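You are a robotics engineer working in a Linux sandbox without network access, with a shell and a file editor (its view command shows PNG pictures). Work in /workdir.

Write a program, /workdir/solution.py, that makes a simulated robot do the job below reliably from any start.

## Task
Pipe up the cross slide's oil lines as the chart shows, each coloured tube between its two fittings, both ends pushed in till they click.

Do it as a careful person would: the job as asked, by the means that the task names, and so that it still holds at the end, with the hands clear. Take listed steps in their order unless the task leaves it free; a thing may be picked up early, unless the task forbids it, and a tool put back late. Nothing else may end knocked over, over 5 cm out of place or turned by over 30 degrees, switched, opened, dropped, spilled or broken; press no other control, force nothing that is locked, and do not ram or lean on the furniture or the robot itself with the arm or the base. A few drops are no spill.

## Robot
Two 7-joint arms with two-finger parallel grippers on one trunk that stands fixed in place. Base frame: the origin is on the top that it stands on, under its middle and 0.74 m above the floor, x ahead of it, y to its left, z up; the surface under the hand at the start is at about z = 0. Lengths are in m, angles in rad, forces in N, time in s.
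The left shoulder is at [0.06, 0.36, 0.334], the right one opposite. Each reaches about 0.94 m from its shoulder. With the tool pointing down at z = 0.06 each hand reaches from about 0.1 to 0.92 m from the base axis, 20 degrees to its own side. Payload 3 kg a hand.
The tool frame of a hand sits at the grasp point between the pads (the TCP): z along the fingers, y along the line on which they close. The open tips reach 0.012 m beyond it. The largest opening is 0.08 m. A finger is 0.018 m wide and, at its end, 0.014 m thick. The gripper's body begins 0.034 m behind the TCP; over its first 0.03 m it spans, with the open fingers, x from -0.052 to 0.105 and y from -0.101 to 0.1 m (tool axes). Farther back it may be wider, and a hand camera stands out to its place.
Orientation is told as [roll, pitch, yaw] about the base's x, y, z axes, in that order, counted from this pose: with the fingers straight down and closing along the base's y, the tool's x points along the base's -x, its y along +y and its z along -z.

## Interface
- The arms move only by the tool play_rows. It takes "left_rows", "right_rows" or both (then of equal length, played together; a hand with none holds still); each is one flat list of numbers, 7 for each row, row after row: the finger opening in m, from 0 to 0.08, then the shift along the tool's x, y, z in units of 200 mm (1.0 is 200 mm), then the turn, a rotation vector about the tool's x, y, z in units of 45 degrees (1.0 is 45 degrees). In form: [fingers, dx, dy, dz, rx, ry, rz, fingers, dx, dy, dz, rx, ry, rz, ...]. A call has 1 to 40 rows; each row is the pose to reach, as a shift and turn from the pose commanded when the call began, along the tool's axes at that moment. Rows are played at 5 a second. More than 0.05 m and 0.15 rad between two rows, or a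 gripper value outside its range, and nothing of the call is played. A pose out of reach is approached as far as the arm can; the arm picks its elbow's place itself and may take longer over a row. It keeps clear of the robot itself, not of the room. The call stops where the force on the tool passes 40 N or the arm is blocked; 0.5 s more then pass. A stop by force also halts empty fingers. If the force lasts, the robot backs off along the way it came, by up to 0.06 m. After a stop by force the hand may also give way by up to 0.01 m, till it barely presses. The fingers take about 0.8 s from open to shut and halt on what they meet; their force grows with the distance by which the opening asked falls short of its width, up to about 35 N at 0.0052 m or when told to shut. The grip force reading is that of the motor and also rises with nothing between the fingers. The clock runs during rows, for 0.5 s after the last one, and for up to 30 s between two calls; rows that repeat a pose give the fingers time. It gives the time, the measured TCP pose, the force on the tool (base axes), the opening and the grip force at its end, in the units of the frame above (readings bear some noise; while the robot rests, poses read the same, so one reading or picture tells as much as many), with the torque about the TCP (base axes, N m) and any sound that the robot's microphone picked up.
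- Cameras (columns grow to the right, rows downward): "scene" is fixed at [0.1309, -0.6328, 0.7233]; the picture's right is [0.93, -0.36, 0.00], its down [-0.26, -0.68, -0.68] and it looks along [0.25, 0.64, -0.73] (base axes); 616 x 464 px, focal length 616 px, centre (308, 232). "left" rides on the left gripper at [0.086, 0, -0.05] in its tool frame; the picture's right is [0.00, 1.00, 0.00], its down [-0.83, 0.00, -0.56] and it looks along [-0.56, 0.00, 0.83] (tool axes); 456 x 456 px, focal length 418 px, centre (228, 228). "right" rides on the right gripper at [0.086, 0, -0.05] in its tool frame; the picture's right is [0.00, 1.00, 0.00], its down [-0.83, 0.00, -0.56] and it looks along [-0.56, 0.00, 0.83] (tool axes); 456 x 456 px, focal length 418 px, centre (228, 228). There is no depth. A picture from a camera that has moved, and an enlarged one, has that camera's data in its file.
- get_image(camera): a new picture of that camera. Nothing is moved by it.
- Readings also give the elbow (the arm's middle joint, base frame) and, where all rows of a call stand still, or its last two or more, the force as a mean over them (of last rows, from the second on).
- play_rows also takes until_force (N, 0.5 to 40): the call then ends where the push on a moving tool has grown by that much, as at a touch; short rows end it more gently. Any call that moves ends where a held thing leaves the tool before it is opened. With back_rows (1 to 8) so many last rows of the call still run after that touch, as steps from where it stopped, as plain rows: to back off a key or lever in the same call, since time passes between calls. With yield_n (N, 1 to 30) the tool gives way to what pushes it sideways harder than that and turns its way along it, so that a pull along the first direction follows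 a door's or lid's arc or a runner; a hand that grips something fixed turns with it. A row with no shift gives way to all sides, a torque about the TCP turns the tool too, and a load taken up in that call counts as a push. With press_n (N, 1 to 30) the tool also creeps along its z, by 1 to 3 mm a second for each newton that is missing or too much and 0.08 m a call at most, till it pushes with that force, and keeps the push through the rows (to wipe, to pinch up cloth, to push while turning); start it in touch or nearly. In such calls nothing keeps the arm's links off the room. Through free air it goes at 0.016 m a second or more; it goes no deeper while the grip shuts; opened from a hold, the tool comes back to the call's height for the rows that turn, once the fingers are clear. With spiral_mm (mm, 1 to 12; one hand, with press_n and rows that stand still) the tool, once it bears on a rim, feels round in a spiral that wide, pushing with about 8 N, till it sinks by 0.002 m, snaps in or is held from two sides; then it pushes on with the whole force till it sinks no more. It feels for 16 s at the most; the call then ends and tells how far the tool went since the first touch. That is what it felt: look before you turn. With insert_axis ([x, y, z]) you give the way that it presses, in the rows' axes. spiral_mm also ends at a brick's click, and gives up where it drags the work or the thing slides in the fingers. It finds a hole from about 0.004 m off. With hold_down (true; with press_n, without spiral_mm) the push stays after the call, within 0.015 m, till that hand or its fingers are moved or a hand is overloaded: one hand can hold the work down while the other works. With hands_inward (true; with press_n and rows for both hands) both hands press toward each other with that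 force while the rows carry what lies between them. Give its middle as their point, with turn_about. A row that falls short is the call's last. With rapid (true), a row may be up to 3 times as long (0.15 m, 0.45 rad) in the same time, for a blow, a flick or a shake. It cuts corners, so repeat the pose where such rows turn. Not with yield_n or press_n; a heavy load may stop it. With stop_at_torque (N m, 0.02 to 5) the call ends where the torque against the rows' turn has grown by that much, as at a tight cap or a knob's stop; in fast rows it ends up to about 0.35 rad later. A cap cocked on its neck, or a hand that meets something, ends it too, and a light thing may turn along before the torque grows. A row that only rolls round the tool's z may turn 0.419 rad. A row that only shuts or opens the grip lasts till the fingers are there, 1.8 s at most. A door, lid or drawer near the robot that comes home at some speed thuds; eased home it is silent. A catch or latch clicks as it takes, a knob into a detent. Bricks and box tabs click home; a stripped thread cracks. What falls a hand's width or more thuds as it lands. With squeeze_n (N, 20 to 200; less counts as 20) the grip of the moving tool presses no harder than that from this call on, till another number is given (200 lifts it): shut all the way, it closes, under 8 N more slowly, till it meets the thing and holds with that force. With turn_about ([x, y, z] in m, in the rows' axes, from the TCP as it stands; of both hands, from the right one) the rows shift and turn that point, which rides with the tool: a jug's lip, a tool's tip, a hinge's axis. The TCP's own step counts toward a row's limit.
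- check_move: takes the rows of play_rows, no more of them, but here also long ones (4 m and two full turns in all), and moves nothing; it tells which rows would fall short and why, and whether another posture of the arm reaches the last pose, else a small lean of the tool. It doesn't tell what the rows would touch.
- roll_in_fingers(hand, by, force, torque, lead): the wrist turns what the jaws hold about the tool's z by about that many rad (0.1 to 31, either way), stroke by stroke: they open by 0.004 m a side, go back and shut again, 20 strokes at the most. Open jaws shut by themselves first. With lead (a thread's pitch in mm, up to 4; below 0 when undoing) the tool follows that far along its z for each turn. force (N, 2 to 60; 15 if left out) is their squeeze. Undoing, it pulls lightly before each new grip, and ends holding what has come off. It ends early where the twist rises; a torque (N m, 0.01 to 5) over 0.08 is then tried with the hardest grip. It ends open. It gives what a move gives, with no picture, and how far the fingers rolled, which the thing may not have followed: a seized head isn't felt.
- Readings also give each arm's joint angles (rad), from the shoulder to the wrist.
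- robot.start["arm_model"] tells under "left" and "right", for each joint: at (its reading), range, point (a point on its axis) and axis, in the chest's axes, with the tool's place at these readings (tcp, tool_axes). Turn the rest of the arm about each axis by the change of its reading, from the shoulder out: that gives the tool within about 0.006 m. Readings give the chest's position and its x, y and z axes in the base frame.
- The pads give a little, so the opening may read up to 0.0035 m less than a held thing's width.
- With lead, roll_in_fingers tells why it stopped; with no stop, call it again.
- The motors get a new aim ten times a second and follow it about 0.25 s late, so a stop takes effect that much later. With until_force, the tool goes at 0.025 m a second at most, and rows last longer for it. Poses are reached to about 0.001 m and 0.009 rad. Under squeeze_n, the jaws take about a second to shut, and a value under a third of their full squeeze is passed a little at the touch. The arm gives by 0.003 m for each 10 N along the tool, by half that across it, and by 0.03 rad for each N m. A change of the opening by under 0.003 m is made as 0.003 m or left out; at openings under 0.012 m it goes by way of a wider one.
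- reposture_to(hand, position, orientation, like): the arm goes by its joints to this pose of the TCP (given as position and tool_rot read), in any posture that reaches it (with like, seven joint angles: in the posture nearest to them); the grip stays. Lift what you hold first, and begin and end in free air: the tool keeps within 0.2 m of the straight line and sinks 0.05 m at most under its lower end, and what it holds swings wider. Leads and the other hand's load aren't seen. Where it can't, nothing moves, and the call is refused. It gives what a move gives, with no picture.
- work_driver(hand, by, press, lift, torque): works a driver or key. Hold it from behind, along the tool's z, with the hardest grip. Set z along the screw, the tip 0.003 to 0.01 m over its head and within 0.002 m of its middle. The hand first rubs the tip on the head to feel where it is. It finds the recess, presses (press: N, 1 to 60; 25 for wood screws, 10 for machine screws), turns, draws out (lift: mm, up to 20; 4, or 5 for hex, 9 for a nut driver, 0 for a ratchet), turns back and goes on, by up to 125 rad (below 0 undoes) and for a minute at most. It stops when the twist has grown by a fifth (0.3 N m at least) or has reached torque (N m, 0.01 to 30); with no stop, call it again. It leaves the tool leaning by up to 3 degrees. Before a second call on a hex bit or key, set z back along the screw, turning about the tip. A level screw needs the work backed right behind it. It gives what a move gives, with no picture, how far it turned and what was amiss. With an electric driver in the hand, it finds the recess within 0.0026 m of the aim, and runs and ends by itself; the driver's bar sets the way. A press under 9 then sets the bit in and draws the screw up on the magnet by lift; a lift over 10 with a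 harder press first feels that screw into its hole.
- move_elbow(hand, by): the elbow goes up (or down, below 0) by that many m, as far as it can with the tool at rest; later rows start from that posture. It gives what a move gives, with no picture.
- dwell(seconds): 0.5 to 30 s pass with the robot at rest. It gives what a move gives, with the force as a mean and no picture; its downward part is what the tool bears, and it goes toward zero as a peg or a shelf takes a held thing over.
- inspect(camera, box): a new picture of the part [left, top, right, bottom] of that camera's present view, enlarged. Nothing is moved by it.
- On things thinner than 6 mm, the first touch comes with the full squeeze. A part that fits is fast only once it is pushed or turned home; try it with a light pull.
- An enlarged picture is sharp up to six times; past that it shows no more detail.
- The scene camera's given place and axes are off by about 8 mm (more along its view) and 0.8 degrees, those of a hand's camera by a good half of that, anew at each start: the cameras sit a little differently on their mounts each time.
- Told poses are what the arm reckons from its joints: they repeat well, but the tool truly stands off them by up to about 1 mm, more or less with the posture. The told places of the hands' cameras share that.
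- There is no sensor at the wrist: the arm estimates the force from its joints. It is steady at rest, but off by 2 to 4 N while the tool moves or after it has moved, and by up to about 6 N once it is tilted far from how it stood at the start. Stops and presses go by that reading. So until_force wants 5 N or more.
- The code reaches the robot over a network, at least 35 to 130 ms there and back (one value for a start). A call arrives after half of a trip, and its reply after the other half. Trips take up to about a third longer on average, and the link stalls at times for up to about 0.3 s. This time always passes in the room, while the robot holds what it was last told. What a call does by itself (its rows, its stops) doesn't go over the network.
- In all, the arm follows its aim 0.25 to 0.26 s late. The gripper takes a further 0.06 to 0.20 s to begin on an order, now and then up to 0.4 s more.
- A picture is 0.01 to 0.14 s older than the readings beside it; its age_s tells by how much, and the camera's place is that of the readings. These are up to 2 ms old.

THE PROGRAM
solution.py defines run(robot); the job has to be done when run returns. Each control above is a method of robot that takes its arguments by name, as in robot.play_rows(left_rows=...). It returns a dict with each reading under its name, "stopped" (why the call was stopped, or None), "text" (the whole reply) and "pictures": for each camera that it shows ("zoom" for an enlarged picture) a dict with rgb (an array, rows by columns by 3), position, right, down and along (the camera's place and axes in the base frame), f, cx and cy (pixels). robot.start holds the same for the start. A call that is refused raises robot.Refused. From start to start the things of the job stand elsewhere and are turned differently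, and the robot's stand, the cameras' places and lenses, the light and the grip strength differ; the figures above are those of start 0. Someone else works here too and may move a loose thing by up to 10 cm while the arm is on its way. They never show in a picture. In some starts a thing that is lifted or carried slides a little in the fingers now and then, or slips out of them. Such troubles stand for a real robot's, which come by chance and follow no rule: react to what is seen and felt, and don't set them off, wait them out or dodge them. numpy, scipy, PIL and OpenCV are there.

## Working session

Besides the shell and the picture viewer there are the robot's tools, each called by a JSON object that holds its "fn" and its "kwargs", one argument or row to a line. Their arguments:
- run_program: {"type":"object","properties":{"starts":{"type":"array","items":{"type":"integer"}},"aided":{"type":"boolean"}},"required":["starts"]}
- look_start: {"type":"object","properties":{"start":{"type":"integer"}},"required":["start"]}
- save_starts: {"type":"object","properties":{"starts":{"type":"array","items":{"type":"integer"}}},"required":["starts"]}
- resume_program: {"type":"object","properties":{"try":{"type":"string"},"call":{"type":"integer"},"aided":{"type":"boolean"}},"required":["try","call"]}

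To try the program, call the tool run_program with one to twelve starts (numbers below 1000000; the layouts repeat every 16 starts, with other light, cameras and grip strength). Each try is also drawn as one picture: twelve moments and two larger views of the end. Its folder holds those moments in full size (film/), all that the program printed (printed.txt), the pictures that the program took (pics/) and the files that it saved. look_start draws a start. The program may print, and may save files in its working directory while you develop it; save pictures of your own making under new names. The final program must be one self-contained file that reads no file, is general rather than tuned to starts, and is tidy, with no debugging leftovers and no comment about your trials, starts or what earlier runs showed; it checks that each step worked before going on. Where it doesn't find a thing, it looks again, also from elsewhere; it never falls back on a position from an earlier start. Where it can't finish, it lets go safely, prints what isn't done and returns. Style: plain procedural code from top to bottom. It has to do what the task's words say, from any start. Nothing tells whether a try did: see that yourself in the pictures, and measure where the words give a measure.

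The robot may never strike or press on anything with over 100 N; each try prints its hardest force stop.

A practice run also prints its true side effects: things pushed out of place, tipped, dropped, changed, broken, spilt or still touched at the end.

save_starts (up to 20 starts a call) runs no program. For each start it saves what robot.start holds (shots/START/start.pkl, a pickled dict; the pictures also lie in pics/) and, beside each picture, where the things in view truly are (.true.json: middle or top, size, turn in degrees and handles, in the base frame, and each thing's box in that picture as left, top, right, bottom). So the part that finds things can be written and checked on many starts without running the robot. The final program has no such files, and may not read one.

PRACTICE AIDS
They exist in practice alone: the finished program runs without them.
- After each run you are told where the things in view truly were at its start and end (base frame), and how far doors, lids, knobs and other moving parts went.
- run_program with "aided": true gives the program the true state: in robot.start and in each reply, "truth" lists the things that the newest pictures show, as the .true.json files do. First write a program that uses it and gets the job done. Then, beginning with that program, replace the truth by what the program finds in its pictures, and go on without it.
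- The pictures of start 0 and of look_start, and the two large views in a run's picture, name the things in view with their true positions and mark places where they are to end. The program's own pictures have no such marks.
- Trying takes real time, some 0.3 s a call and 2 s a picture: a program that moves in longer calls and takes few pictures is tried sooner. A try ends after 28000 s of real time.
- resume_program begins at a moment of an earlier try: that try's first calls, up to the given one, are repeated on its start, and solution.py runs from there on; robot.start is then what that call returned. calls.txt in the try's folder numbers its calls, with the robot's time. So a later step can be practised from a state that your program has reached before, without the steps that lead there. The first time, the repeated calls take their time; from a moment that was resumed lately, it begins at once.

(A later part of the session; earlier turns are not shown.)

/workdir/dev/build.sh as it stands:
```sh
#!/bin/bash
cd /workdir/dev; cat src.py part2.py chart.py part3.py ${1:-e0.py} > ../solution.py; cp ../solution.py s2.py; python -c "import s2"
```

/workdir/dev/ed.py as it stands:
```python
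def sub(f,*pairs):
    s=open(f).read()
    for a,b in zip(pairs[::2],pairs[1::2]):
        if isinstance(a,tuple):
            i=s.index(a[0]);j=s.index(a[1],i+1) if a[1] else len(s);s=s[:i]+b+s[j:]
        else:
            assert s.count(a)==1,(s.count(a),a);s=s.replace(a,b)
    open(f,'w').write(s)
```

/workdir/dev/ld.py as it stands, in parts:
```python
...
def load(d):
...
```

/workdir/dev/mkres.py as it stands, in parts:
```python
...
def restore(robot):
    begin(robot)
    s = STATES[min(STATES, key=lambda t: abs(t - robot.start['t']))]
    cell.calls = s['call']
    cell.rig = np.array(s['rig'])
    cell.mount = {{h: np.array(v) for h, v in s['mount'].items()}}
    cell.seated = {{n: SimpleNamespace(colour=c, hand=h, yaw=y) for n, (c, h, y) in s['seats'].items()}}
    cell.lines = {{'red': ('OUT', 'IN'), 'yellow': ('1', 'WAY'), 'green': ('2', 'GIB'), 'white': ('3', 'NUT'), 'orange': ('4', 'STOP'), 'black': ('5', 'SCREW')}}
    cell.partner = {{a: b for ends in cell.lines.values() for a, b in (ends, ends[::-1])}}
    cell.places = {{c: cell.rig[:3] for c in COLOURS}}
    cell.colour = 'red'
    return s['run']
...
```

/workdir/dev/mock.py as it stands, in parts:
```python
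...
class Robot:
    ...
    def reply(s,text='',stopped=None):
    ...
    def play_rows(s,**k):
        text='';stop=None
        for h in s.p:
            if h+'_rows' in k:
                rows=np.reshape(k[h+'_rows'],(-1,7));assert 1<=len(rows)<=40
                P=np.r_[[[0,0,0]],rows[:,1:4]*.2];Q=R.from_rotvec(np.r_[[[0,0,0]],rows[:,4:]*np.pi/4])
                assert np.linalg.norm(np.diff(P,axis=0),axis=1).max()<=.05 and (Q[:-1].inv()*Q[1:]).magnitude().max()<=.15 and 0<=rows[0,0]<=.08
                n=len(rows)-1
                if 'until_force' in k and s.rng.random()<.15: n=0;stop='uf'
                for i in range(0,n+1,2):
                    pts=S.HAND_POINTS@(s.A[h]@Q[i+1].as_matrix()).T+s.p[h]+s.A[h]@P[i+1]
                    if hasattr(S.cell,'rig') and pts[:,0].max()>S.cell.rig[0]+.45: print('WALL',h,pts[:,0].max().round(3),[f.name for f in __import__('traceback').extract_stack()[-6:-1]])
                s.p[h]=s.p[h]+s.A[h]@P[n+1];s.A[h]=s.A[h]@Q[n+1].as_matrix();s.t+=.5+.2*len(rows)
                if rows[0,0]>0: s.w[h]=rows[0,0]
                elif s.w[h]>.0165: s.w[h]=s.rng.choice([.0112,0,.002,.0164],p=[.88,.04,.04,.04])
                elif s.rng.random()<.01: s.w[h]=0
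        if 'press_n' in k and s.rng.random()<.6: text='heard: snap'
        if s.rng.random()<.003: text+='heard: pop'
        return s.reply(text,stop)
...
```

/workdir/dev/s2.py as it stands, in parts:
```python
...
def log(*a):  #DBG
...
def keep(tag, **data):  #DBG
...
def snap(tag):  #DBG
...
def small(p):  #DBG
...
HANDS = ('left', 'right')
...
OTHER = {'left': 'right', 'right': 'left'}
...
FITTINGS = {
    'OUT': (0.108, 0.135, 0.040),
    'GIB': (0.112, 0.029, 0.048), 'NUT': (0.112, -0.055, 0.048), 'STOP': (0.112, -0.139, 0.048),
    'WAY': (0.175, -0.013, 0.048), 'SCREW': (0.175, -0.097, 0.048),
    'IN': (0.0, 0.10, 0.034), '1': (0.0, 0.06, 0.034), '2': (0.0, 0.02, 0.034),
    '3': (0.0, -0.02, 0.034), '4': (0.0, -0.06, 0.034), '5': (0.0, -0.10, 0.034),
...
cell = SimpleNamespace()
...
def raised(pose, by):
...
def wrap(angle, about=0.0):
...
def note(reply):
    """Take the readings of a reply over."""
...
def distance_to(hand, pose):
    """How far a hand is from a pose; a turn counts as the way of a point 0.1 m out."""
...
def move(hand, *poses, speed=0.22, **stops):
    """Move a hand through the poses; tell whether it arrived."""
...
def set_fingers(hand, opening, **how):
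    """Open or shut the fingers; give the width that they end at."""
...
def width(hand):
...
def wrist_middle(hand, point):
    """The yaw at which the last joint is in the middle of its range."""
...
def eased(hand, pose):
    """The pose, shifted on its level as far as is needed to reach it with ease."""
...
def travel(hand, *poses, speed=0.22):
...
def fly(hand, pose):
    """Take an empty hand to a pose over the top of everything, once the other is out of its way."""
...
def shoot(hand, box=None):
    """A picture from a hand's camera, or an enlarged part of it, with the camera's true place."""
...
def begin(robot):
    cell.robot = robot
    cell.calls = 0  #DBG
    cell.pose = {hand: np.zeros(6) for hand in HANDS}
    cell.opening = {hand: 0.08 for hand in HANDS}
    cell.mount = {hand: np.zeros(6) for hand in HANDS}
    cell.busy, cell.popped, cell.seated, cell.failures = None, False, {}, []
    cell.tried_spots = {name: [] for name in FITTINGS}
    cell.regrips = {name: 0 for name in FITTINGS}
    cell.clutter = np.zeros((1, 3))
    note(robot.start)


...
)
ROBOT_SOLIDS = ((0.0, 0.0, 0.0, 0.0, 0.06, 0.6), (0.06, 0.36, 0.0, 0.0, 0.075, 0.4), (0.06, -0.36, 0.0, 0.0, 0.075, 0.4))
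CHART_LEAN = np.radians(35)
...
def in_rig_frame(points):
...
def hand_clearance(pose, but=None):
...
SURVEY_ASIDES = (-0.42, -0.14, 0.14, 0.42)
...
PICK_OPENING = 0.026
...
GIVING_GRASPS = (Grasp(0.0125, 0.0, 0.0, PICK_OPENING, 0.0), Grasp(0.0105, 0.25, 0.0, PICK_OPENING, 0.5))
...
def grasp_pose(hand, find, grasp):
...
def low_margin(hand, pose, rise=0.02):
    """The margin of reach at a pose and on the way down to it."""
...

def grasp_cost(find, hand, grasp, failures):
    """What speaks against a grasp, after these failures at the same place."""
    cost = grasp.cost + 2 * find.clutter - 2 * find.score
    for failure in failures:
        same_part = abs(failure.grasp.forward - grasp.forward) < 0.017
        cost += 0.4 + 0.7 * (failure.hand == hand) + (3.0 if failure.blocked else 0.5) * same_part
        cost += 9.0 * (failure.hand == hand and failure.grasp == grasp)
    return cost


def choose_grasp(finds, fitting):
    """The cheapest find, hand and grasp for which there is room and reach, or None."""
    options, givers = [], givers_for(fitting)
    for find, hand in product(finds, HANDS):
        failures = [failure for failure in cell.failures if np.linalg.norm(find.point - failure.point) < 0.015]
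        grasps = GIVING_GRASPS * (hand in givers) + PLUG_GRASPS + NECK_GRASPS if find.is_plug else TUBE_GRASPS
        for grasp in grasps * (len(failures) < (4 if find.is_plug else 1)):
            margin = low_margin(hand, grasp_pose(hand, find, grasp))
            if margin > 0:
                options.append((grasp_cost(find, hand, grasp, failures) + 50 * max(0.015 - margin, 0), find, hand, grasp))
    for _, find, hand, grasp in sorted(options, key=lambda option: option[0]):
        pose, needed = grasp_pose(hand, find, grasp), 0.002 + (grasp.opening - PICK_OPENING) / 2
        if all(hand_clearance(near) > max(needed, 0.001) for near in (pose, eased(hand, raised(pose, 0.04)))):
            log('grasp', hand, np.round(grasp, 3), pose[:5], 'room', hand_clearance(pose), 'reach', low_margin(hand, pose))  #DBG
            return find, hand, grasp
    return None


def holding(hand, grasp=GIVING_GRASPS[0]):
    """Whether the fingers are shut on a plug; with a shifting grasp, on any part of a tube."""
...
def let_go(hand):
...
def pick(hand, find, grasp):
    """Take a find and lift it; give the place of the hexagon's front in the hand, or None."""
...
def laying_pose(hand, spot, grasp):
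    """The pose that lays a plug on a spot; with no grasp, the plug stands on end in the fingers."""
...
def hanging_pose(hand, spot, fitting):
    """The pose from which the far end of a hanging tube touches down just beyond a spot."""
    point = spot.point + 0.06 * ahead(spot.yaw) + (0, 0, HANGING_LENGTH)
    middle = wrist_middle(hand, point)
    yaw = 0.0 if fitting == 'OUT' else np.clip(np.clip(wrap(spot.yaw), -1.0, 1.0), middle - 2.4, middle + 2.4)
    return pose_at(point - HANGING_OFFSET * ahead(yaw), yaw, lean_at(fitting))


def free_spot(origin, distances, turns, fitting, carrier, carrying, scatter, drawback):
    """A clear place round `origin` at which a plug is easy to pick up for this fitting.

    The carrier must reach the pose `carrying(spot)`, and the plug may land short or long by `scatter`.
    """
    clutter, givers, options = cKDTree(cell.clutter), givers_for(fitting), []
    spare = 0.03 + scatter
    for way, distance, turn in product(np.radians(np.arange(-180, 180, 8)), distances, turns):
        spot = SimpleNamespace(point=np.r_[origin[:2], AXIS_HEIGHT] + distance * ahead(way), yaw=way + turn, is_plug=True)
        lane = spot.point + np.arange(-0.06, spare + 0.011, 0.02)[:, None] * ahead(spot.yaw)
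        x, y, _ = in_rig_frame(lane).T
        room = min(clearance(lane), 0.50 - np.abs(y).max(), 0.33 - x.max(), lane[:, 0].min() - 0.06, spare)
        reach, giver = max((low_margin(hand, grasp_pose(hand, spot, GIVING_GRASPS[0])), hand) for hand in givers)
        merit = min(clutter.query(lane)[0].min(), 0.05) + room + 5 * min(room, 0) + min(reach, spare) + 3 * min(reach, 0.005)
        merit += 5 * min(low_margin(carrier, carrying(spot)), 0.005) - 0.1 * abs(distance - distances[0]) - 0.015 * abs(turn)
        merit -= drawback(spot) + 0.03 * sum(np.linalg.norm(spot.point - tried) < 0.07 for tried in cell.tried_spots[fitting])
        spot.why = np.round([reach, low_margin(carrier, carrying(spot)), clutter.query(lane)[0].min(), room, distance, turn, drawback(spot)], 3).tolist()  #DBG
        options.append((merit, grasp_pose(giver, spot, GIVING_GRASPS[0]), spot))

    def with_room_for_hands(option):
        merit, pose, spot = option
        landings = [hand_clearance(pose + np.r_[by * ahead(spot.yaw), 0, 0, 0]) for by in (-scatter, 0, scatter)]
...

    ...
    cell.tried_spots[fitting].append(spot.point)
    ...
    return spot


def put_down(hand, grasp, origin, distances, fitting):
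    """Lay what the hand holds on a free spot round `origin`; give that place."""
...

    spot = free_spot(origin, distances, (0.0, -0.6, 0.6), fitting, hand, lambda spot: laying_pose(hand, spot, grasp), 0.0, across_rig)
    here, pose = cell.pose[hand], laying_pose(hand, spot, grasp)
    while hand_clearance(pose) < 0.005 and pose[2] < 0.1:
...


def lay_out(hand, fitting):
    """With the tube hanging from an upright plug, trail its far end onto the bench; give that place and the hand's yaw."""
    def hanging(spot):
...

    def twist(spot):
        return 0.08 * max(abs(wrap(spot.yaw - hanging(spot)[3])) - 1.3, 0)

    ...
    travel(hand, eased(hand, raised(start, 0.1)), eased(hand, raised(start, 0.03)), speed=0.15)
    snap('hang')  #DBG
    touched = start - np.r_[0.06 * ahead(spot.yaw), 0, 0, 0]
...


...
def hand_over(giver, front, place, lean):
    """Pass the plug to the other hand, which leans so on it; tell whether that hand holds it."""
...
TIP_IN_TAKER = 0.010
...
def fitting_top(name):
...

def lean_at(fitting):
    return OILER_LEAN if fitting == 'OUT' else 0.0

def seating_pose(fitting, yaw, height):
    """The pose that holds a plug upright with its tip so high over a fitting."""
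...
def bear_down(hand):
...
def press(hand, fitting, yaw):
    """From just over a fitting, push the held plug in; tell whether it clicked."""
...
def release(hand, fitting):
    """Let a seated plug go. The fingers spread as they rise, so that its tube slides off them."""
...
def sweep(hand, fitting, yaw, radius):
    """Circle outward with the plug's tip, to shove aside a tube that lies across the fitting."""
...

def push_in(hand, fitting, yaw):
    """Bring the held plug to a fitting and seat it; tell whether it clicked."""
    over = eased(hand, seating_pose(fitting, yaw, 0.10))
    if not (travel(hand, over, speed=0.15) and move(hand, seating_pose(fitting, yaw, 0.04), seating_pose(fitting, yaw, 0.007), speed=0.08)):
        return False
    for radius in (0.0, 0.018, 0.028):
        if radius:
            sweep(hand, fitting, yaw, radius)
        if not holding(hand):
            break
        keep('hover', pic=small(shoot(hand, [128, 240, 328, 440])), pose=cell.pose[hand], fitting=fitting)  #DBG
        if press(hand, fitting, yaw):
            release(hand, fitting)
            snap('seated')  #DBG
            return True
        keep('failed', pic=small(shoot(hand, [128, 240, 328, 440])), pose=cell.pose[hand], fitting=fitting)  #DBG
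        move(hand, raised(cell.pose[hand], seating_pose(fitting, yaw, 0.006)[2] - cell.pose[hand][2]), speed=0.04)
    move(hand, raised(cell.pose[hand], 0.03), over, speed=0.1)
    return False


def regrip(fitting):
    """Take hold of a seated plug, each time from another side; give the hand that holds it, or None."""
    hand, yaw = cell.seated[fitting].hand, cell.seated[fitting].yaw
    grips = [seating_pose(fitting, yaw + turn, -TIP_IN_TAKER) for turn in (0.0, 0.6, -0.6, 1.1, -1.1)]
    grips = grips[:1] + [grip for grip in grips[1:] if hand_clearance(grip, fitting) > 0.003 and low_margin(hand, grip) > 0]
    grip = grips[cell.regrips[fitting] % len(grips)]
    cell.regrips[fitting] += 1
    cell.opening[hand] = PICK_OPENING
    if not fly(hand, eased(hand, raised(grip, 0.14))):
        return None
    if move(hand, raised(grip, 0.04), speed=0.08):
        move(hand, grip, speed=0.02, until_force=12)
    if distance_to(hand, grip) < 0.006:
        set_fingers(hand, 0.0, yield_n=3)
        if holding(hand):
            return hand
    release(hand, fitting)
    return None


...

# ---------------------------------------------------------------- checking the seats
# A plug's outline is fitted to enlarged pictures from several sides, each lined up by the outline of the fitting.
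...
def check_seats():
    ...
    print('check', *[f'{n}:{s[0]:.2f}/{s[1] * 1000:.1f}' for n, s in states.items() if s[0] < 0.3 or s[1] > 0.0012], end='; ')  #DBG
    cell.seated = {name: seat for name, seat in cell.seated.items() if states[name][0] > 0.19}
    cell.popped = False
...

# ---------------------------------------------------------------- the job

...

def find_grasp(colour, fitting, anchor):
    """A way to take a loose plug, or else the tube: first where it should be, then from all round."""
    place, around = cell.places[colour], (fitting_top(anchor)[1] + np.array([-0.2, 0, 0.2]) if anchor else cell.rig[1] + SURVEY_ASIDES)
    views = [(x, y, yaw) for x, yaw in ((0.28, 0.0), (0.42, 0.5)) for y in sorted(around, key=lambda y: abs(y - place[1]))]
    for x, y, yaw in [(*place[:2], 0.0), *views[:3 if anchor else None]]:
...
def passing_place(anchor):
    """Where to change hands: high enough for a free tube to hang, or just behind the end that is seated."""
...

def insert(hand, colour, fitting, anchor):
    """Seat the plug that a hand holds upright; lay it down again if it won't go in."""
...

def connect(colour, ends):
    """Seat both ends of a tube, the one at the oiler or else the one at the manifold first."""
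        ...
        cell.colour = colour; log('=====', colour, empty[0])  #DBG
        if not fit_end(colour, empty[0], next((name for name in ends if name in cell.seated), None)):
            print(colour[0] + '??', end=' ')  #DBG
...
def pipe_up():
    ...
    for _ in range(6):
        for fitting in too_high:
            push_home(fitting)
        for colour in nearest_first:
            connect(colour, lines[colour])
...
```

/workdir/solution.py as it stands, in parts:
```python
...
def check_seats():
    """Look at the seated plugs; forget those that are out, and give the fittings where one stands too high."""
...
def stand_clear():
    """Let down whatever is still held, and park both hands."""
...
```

View /workdir/dev/m.png

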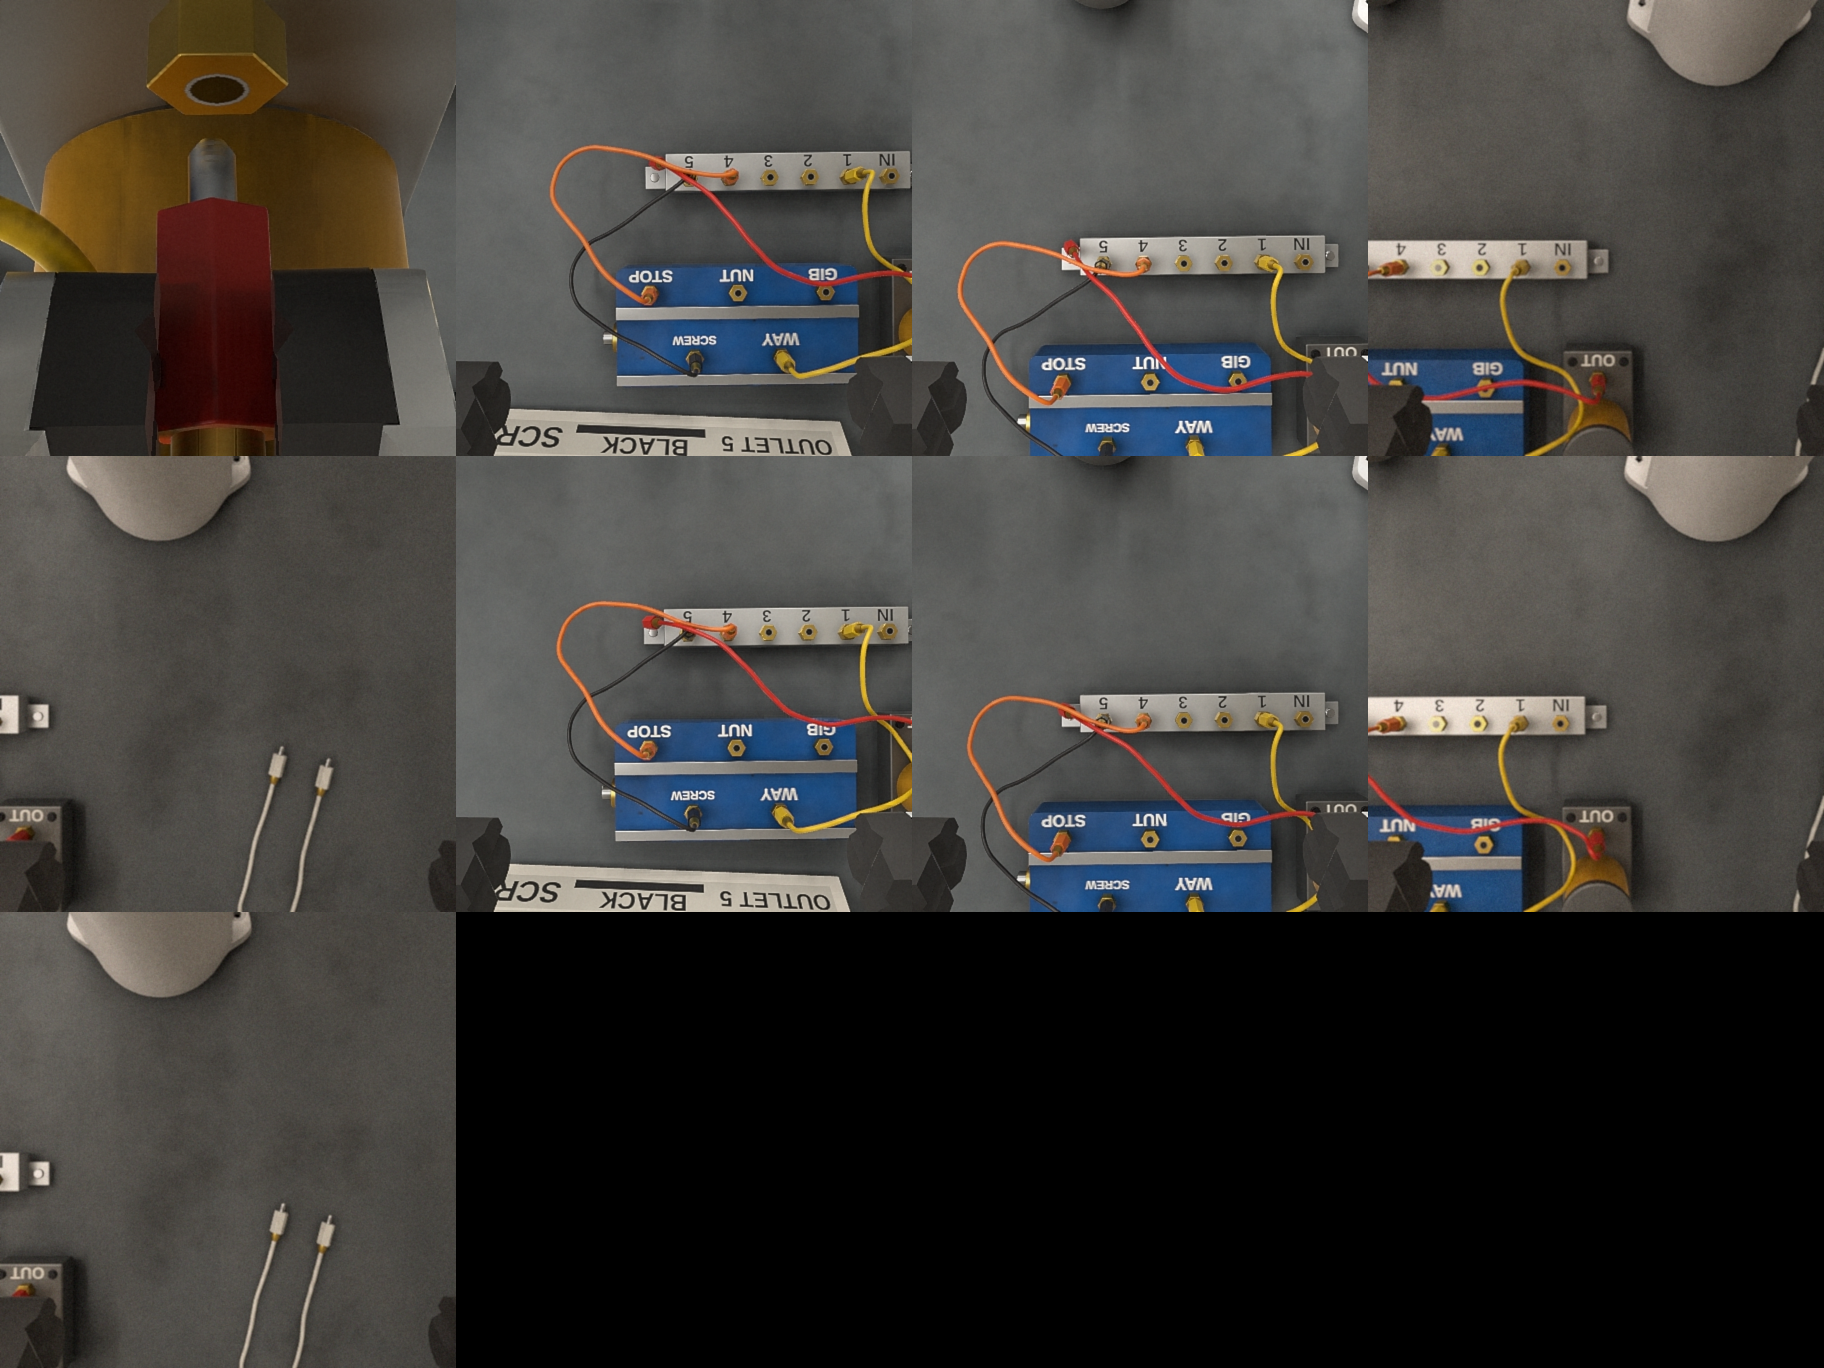

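```bash
cd /workdir/dev; cat > p5.py <<'E'
from ed import sub
sub('src.py',
"""    cell.regrips = {name: 0 for name in FITTINGS}
""", """    cell.covered = set()
""")
sub('part2.py', "(0.06, 0.36, 0.0, 0.0, 0.075, 0.4), (0.06, -0.36, 0.0, 0.0, 0.075, 0.4)", "(0.06, 0.36, 0.0, 0.0, 0.096, 0.4), (0.06, -0.36, 0.0, 0.0, 0.096, 0.4)")
sub('part3.py',
"""            margin = low_margin(hand, grasp_pose(hand, find, grasp))
            if margin > 0:
                options.append((grasp_cost(find, hand, grasp, failures) + 50 * max(0.015 - margin, 0), find, hand, grasp))
""","""            margin = low_margin(hand, grasp_pose(hand, find, grasp))
            if margin > 0:
                options.append((grasp_cost(find, hand, grasp, fitting, failures) + 50 * max(0.015 - margin, 0), find, hand, grasp))
""",
("def grasp_cost(", "    for failure in failures:\n        same_part"),
'''def grasp_cost(find, hand, grasp, fitting, failures):
    """What speaks against a grasp, after these failures at the same place."""
    cost = grasp.cost + 2 * find.clutter - 2 * find.score
    # The left hand should take the oiler's plug over, since only it can lay that tube out beside the rig.
    cost += 0.9 * (fitting == 'OUT' and hand == 'left' and grasp in GIVING_GRASPS)
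''',
"""    middle = wrist_middle(hand, point)
    yaw = 0.0 if fitting == 'OUT' else np.clip(np.clip(wrap(spot.yaw), -1.0, 1.0), middle - 2.4, middle + 2.4)
""","""    middle, most = wrist_middle(hand, point), 0.35 if fitting == 'OUT' else 1.0
    yaw = np.clip(np.clip(wrap(spot.yaw), -most, most), middle - 2.4, middle + 2.4)
""",
"drawback(spot) + 0.03 * sum(", "drawback(spot) + 0.04 * sum(",
("def put_down(", "    here, pose = cell.pose[hand], laying_pose"),
'''def length_on_rig(start, end):
    """How much of a straight tube between two places would lie among the fittings."""
    x, y, _ = in_rig_frame(np.linspace(start, end, 30)).T
    return np.linalg.norm((end - start)[:2]) * np.mean((x > -0.03) & (x < 0.21) & (np.abs(y) < 0.17))


def put_down(hand, grasp, origin, distances, fitting):
    """Lay what the hand holds on a free spot round `origin`; give that place."""
    spot = free_spot(origin, distances, (0.0, -0.6, 0.6), fitting, hand, lambda spot: laying_pose(hand, spot, grasp), 0.0,
                     lambda spot: (0.05 if anchor_of(fitting) else 0.3) * length_on_rig(origin, spot.point))
''',
("    def twist(spot):", "    snap('hang')"),
'''    def twist_and_crossing(spot):
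        return 0.08 * max(abs(wrap(spot.yaw - hanging(spot)[3])) - 1.3, 0) + 0.15 * length_on_rig(top, spot.point)

    top, here = fitting_top(fitting), cell.pose[hand]
    spot = free_spot(top, (0.25,), (0.0,), cell.partner[fitting], hand, hanging, 0.04, twist_and_crossing)
    start = hanging(spot)
    if here[2] < 0.4:
        travel(hand, eased(hand, raised(here, 0.45 - here[2])), speed=0.1)
    travel(hand, eased(hand, raised(start, 0.1)), eased(hand, raised(start, 0.03)), speed=0.15)
''',
"""def lean_at(fitting):""", '''def anchor_of(fitting):
    """The fitting that holds the other end of this fitting's tube, or None while that end is loose."""
    return cell.partner[fitting] if cell.partner[fitting] in cell.seated else None


def lean_at(fitting):''',
("def push_in(", "# ---------------------------------------------------------------- checking"),
'''def push_in(hand, fitting, yaw):
    """Bring the held plug to a fitting and seat it; tell whether it clicked."""
    over = eased(hand, seating_pose(fitting, yaw, 0.10))
    if not (travel(hand, over, speed=0.15) and move(hand, seating_pose(fitting, yaw, 0.04), seating_pose(fitting, yaw, 0.007), speed=0.08)):
        return False
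    for radius in (0.02, 0.03, 0.024) if fitting in cell.covered else (0.0, 0.018, 0.028):
        if radius:
            sweep(hand, fitting, yaw, radius)
        if not holding(hand):
            break
        keep('hover', pic=small(shoot(hand, [128, 240, 328, 440])), pose=cell.pose[hand], fitting=fitting)  #DBG
        if press(hand, fitting, yaw):
            release(hand, fitting)
            snap('seated')  #DBG
            return True
        keep('failed', pic=small(shoot(hand, [128, 240, 328, 440])), pose=cell.pose[hand], fitting=fitting)  #DBG
        height = (cell.pose[hand] - seating_pose(fitting, yaw, 0.0))[2]
        move(hand, raised(cell.pose[hand], 0.006 - height), speed=0.04)
        if height < -TIP_IN_TAKER - 0.003:  # the plug has slid up in the fingers
            break
    move(hand, raised(cell.pose[hand], 0.03), over, speed=0.1)
    return False


def regrip(fitting):
    """Take hold of a seated plug, each time from another side; tell whether its hand holds it."""
    seat = cell.seated[fitting]
    grips = [seating_pose(fitting, seat.yaw + turn, seat.lift - TIP_IN_TAKER) for turn in (0.0, 0.6, -0.6, 1.1, -1.1)]
    grips = grips[:1] + [grip for grip in grips[1:] if hand_clearance(grip, fitting) > 0.003 and low_margin(seat.hand, grip) > 0]
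    hand, grip = seat.hand, grips[seat.misses % len(grips)]
    cell.opening[hand] = PICK_OPENING
    if fly(hand, eased(hand, raised(grip, 0.14))) and move(hand, raised(grip, 0.04), speed=0.08):
        move(hand, grip, speed=0.02, until_force=12)
    if distance_to(hand, grip) < 0.006:
        rows = [value for opening in (0.022, 0.018, 0.015, 0.012, 0.0, 0.0) for value in (opening, 0, 0, 0, 0, 0, 0)]
        note(cell.robot.play_rows(**{hand + '_rows': rows}, yield_n=3, squeeze_n=20))
        cell.calls += 1; log('REGRIP', fitting, width(hand), cell.reply[hand + '_gripper_force'], cell.reply[hand + '_ft_force'], cell.reply['stopped'], np.round((cell.pose[hand] - grip) * 1000))  #DBG
        set_fingers(hand, 0.0 if holding(hand) and not cell.reply['stopped'] else PICK_OPENING, squeeze_n=200)
        if holding(hand):
            return True
    seat.misses += 1
    release(hand, fitting)
    return False


def insert(hand, colour, fitting):
    """Seat the plug that a hand holds upright; lay it down again if it won't go in."""
    yaw = 0.0
    if anchor_of(fitting) is None and holding(hand):
        cell.places[colour], yaw = lay_out(hand, fitting)
    if holding(hand) and push_in(hand, fitting, yaw):
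        cell.seated[fitting] = SimpleNamespace(colour=colour, hand=hand, yaw=yaw, lift=0.0, misses=0, pushed_again=False)
    else:
        set_aside(hand, None, colour, fitting)


def set_aside(hand, grasp, colour, fitting):
    """Lay down what is left in a hand, within the length of its tube."""
    if width(hand) < 0.0007:
        let_go(hand)
    elif anchor_of(fitting):
        cell.places[colour] = put_down(hand, grasp, fitting_top(anchor_of(fitting)), (0.22, 0.18, 0.25), fitting)
    else:
        cell.places[colour] = put_down(hand, grasp, cell.places[colour], (0.12, 0.16, 0.08), fitting)


def refit(fitting):
    """Draw a seated plug and put it in anew, which also lays its tube out afresh if the other end is loose."""
    seat, popped = cell.seated[fitting], cell.popped
    if not regrip(fitting):
        return
    move(seat.hand, raised(cell.pose[seat.hand], 0.025), speed=0.03)
    if holding(seat.hand):
        del cell.seated[fitting]
        cell.popped = popped
        insert(seat.hand, seat.colour, fitting)
    else:
        seat.misses += 1
        let_go(seat.hand)


def push_home(fitting):
    """Push a plug home that stands too high. If that has not helped, a tube lies under it, and it is fitted anew."""
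    seat = cell.seated[fitting]
    print('home' + fitting, end=' '); log('=====', seat.colour, 'HOME', fitting)  #DBG
    if seat.pushed_again:
        cell.covered.add(fitting)
        refit(fitting)
    elif regrip(fitting):
        bear_down(seat.hand)
        release(seat.hand, fitting)
        seat.pushed_again = True


''',
("    cell.seated = {name: seat for name, seat in cell.seated.items() if states", "# ---------------------------------------------------------------- the job"),
'''    for name, (plainness, lift) in states.items():
        cell.seated[name].lift = lift
        if plainness < 0.19:
            del cell.seated[name]
    cell.popped = False
    return [name for name, seat in cell.seated.items() if seat.lift > 0.0012]


''',
"""def find_grasp(colour, fitting, anchor):
    \"\"\"A way to take a loose plug, or else the tube: first where it should be, then from all round.\"\"\"
    place, around = cell.places[colour], (fitting_top(anchor)[1] + np.array([-0.2, 0, 0.2]) if anchor else cell.rig[1] + SURVEY_ASIDES)
""","""def find_grasp(colour, fitting):
    \"\"\"A way to take a loose plug, or else the tube: first where it should be, then from all round.\"\"\"
    place, anchor = cell.places[colour], anchor_of(fitting)
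    around = fitting_top(anchor)[1] + np.array([-0.2, 0, 0.2]) if anchor else cell.rig[1] + SURVEY_ASIDES
""",
("def insert(hand, colour, fitting, anchor)", "def connect("),
'''def fit_end(colour, fitting):
    """One try at bringing a loose end of a tube into a fitting; tell whether there was anything to try."""
    choice, anchor = find_grasp(colour, fitting), anchor_of(fitting)
    if choice is None:
        cell.failures.clear()
        if anchor:
            refit(anchor)
        return anchor is not None
    find, giver, grasp = choice
    cell.places[colour] = find.point
    front = pick(giver, find, grasp)
    if front is None:
        return True
    if grasp in GIVING_GRASPS and hand_over(giver, front, passing_place(anchor), lean_at(fitting)):
        insert(OTHER[giver], colour, fitting)
    elif grasp in GIVING_GRASPS or anchor:
        set_aside(cell.busy, grasp if cell.busy == giver else None, colour, fitting)
    else:
        cell.places[colour] = put_down(giver, grasp, find.point, (0.22, 0.18, 0.25) if find.is_plug else (0.28, 0.22, 0.34), fitting)
    return True


''',
"fit_end(colour, empty[0], next((name for name in ends if name in cell.seated), None))", "fit_end(colour, empty[0])",
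"""        for fitting in too_high:
            push_home(fitting)
""","""        for fitting in too_high:
            push_home(fitting)
""")
E
python p5.py; ./build.sh; cat > t24.py <<'E'
from ld import *
import s2
from s2 import *
import re
s2.log=lambda *a:None
for d in sorted(glob.glob('../runs/028_*')):
    D=load(d);begin(SimpleNamespace(start={h+k:[0,0,0] for h in HANDS for k in ('_tool_rot','_position')}))
    cell.rig=[e for e in D if e['tag']=='rig'][0]['rig']
    lines={'red': ('OUT', 'IN'), 'yellow': ('1', 'WAY'), 'green': ('2', 'GIB'), 'white': ('3', 'NUT'), 'orange': ('4', 'STOP'), 'black': ('5', 'SCREW')}
    cell.partner={a:b for e in lines.values() for a,b in (e,e[::-1])}
    L=open(d+'/log.txt').read().split('\n');out=[]
    for i,l in enumerate(L):
        if '=====' in l: col=l.split()[3]
        if ' PRESS ' in l and 'snap' in l: cell.seated[l.split()[3]]=1
        if '] spot ' in l and any(' scene hang' in m for m in L[i:i+3]):
            c=int(l[1:].split()[0]);hand=L[i+1].split()[2];f=lines[col][0]
            if f=='OUT': hand='left'
            cell.clutter=[e for e in D if e['tag']=='look' and e['call']<c][-1]['clutter']
            s2.travel=lambda *a,**k:True;s2.snap=lambda t:None;cell.tried_spots={n:[] for n in FITTINGS}
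            p,yaw=lay_out(hand,f);v=fitting_top(f)-p
            out.append(f"{f}{hand[0]}:{l.split(']')[2].split()[0]}>{round(np.degrees(np.arctan2(v[1],v[0])))}")
    print(d[-2:],cell.rig[:2].round(2),*out)
E
python t24.py
```

```text
32 [0.27 0.1 ] 1r:68>68 5r:116>116 4r:108>108 OUTl:76>-116 OUTl:28>-116 2r:100>100 3r:100>100
33 [0.32 0.05] 5l:84>84 1r:60>60 OUTl:76>-84 4r:108>108 2l:-100>-100 3r:100>100
34 [0.32 0.15] 1r:60>60 5r:108>108 OUTl:44>-116 3r:92>92 4r:100>100 2r:60>60
35 [0.32 0.05] 5r:108>108 OUTl:-68>-84 1r:60>60 4r:108>108 2l:-100>-100 3r:100>100
36 [0.27 0.  ] 5r:108>108 1l:-116>-116 1l:-116>-116 3r:100>100 OUTl:-100>-100 4r:108>108 2l:-100>-100
38 [0.32 0.05] OUTl:76>-84 OUTl:44>-84 1l:-108>-108 1l:-108>-108 5r:108>108 4r:108>108 2l:-108>-108 3r:100>100
39 [0.32 0.1 ] 5r:108>108 4r:108>108 1r:60>60 OUTl:76>-84 OUTl:44>-84 2r:60>60 3r:100>100
40 [0.32 0.05] 1l:-116>-116 5l:84>84 OUTl:76>-108 4r:108>108 2r:100>100 3r:100>100
41 [0.27 0.05] 4r:108>108 5r:116>116 1r:100>100 OUTl:76>-108 OUTl:76>-108 OUTl:76>-100 3r:100>100 2r:100>100
44 [0.32 0.15] 5r:108>108 1r:60>60 4r:108>108 OUTl:44>-92 3r:100>100 2r:60>60
45 [0.27 0.05] 5r:116>116 1r:100>100 4r:108>108 OUTl:76>-116 OUTl:76>-116 3r:100>100 2l:-100>-100
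47 [0.32 0.15] 5r:100>100 4r:108>108 1r:60>60 OUTl:44>-68 2r:60>60 3r:92>92 3r:92>92
```

```bash
cd /workdir/dev; sed -i "s/if rows\[0,0\]>0: s.w\[h\]=rows\[0,0\]/if rows[-1,0]>0: s.w[h]=rows[-1,0]/" mock.py; (timeout 280 python mock.py /workdir/solution.py 2 3 4 > /tmp/m1.txt 2>&1 &  timeout 280 python mock.py /workdir/solution.py 5 6 7 > /tmp/m2.txt 2>&1; wait); cat /tmp/m1.txt /tmp/m2.txt | grep -o -E "WALL.*|Traceback.*|Error.*|Not done.*|All six.*" | sort | uniq -c | cut -c1-200; grep -o home /tmp/m?.txt | wc -l; grep -E "CHECK|PRESS GIB" ../runs/028_start44/log.txt | cut -c1-60; grep -E "^(51[0-9]|57[4-6]) " ../runs/028_start44/calls.txt | tr '\n' ';'
sed -i 's/SimpleNamespace(colour=c, hand=h, yaw=y)/SimpleNamespace(colour=c, hand=h, yaw=y, lift=0.0, misses=0, pushed_again=False)/' mkres.py
cat > r4.py <<'E'
def run(robot):
    restore(robot)
    cell.busy = 'left'; cell.opening['left'] = 0.07
    for n in range(3):
        high = check_seats()
        if not high: break
        for fitting in high:
            cell.seated[fitting].pushed_again = True
            push_home(fitting)
    stand_clear()
E
```

```text
      4 All six lines are piped up.
      1 Not done: the red tube is not home in OUT, the yellow tube is not home in 1, the green tube is not home in 2, the black tube is not home in SCREW.
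      1 Not done: the yellow tube is not home in 1, the yellow tube is not home in WAY, the green tube is not home in GIB.
23
[512 1118] PRESS GIB -2.8 ['the left : [0.0005, 0.0, -0.0057
[575 1148] CHECK 5:0.52/0.0 SCREW:0.52/0.0 1:0.44/0.0 WAY:0.
[643 1206] CHECK 5:0.53/0.0 SCREW:0.53/0.0 1:0.44/0.0 WAY:0.
[711 1266] CHECK 5:0.51/0.0 SCREW:0.51/0.0 1:0.44/0.0 WAY:0.
[779 1324] CHECK 5:0.52/0.0 SCREW:0.52/0.0 1:0.45/0.0 WAY:0.
[847 1381] CHECK 5:0.52/0.0 SCREW:0.52/0.0 1:0.45/0.0 WAY:0.
[915 1438] CHECK 5:0.51/0.0 SCREW:0.52/0.0 1:0.45/0.0 WAY:0.
510 1112.2 s inspect;511 1114.3 s play_rows;512 1117.8 s play_rows;513 1119.3 s play_rows;514 1121.0 s play_rows;515 1122.6 s play_rows;516 1125.0 s play_rows;517 1126.8 s play_rows;518 1127.0 s get_image;519 1129.8 s play_rows;574 1149.2 s inspect;575 1149.4 s inspect;576 1160.3 s play_rows;
```

```bash
cd /workdir; ls; ls dev | head -100; wc -l solution.py; ls -t | head
```

```text
dev
pics
runs
shots
solution.py
start0
att.py
build.sh
chart.py
data.py
e0.py
e1.py
e2.py
e3.py
e4.py
e5.py
e6.py
ed.py
er.py
geo.py
kin.py
land.py
ld.py
lg.sh
lib0.py
m.png
mkres.py
mock.py
mont.py
o0.png
o1.png
old
p1.py
p2.py
p3.py
p4.py
p5.py
part2.py
part3.py
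r1.py
r2.py
r3.py
r4.py
s2.py
scenes0.png
scenes1.png
scenes2.png
scenes3.png
seat.py
seat2.py
src.py
t1.py
t10.py
t11.py
t12.py
t13.py
t14.py
t15.py
t16.py
t17.py
t18.py
t19.py
t2.py
t20.py
t21.py
t22.py
t23.py
t24.py
t3.py
t4.py
t5.py
t6.py
t7.py
t8.py
t9.py
v.py
v2.py
v3.py
1244 solution.py
dev
solution.py
runs
shots
pics
start0
```

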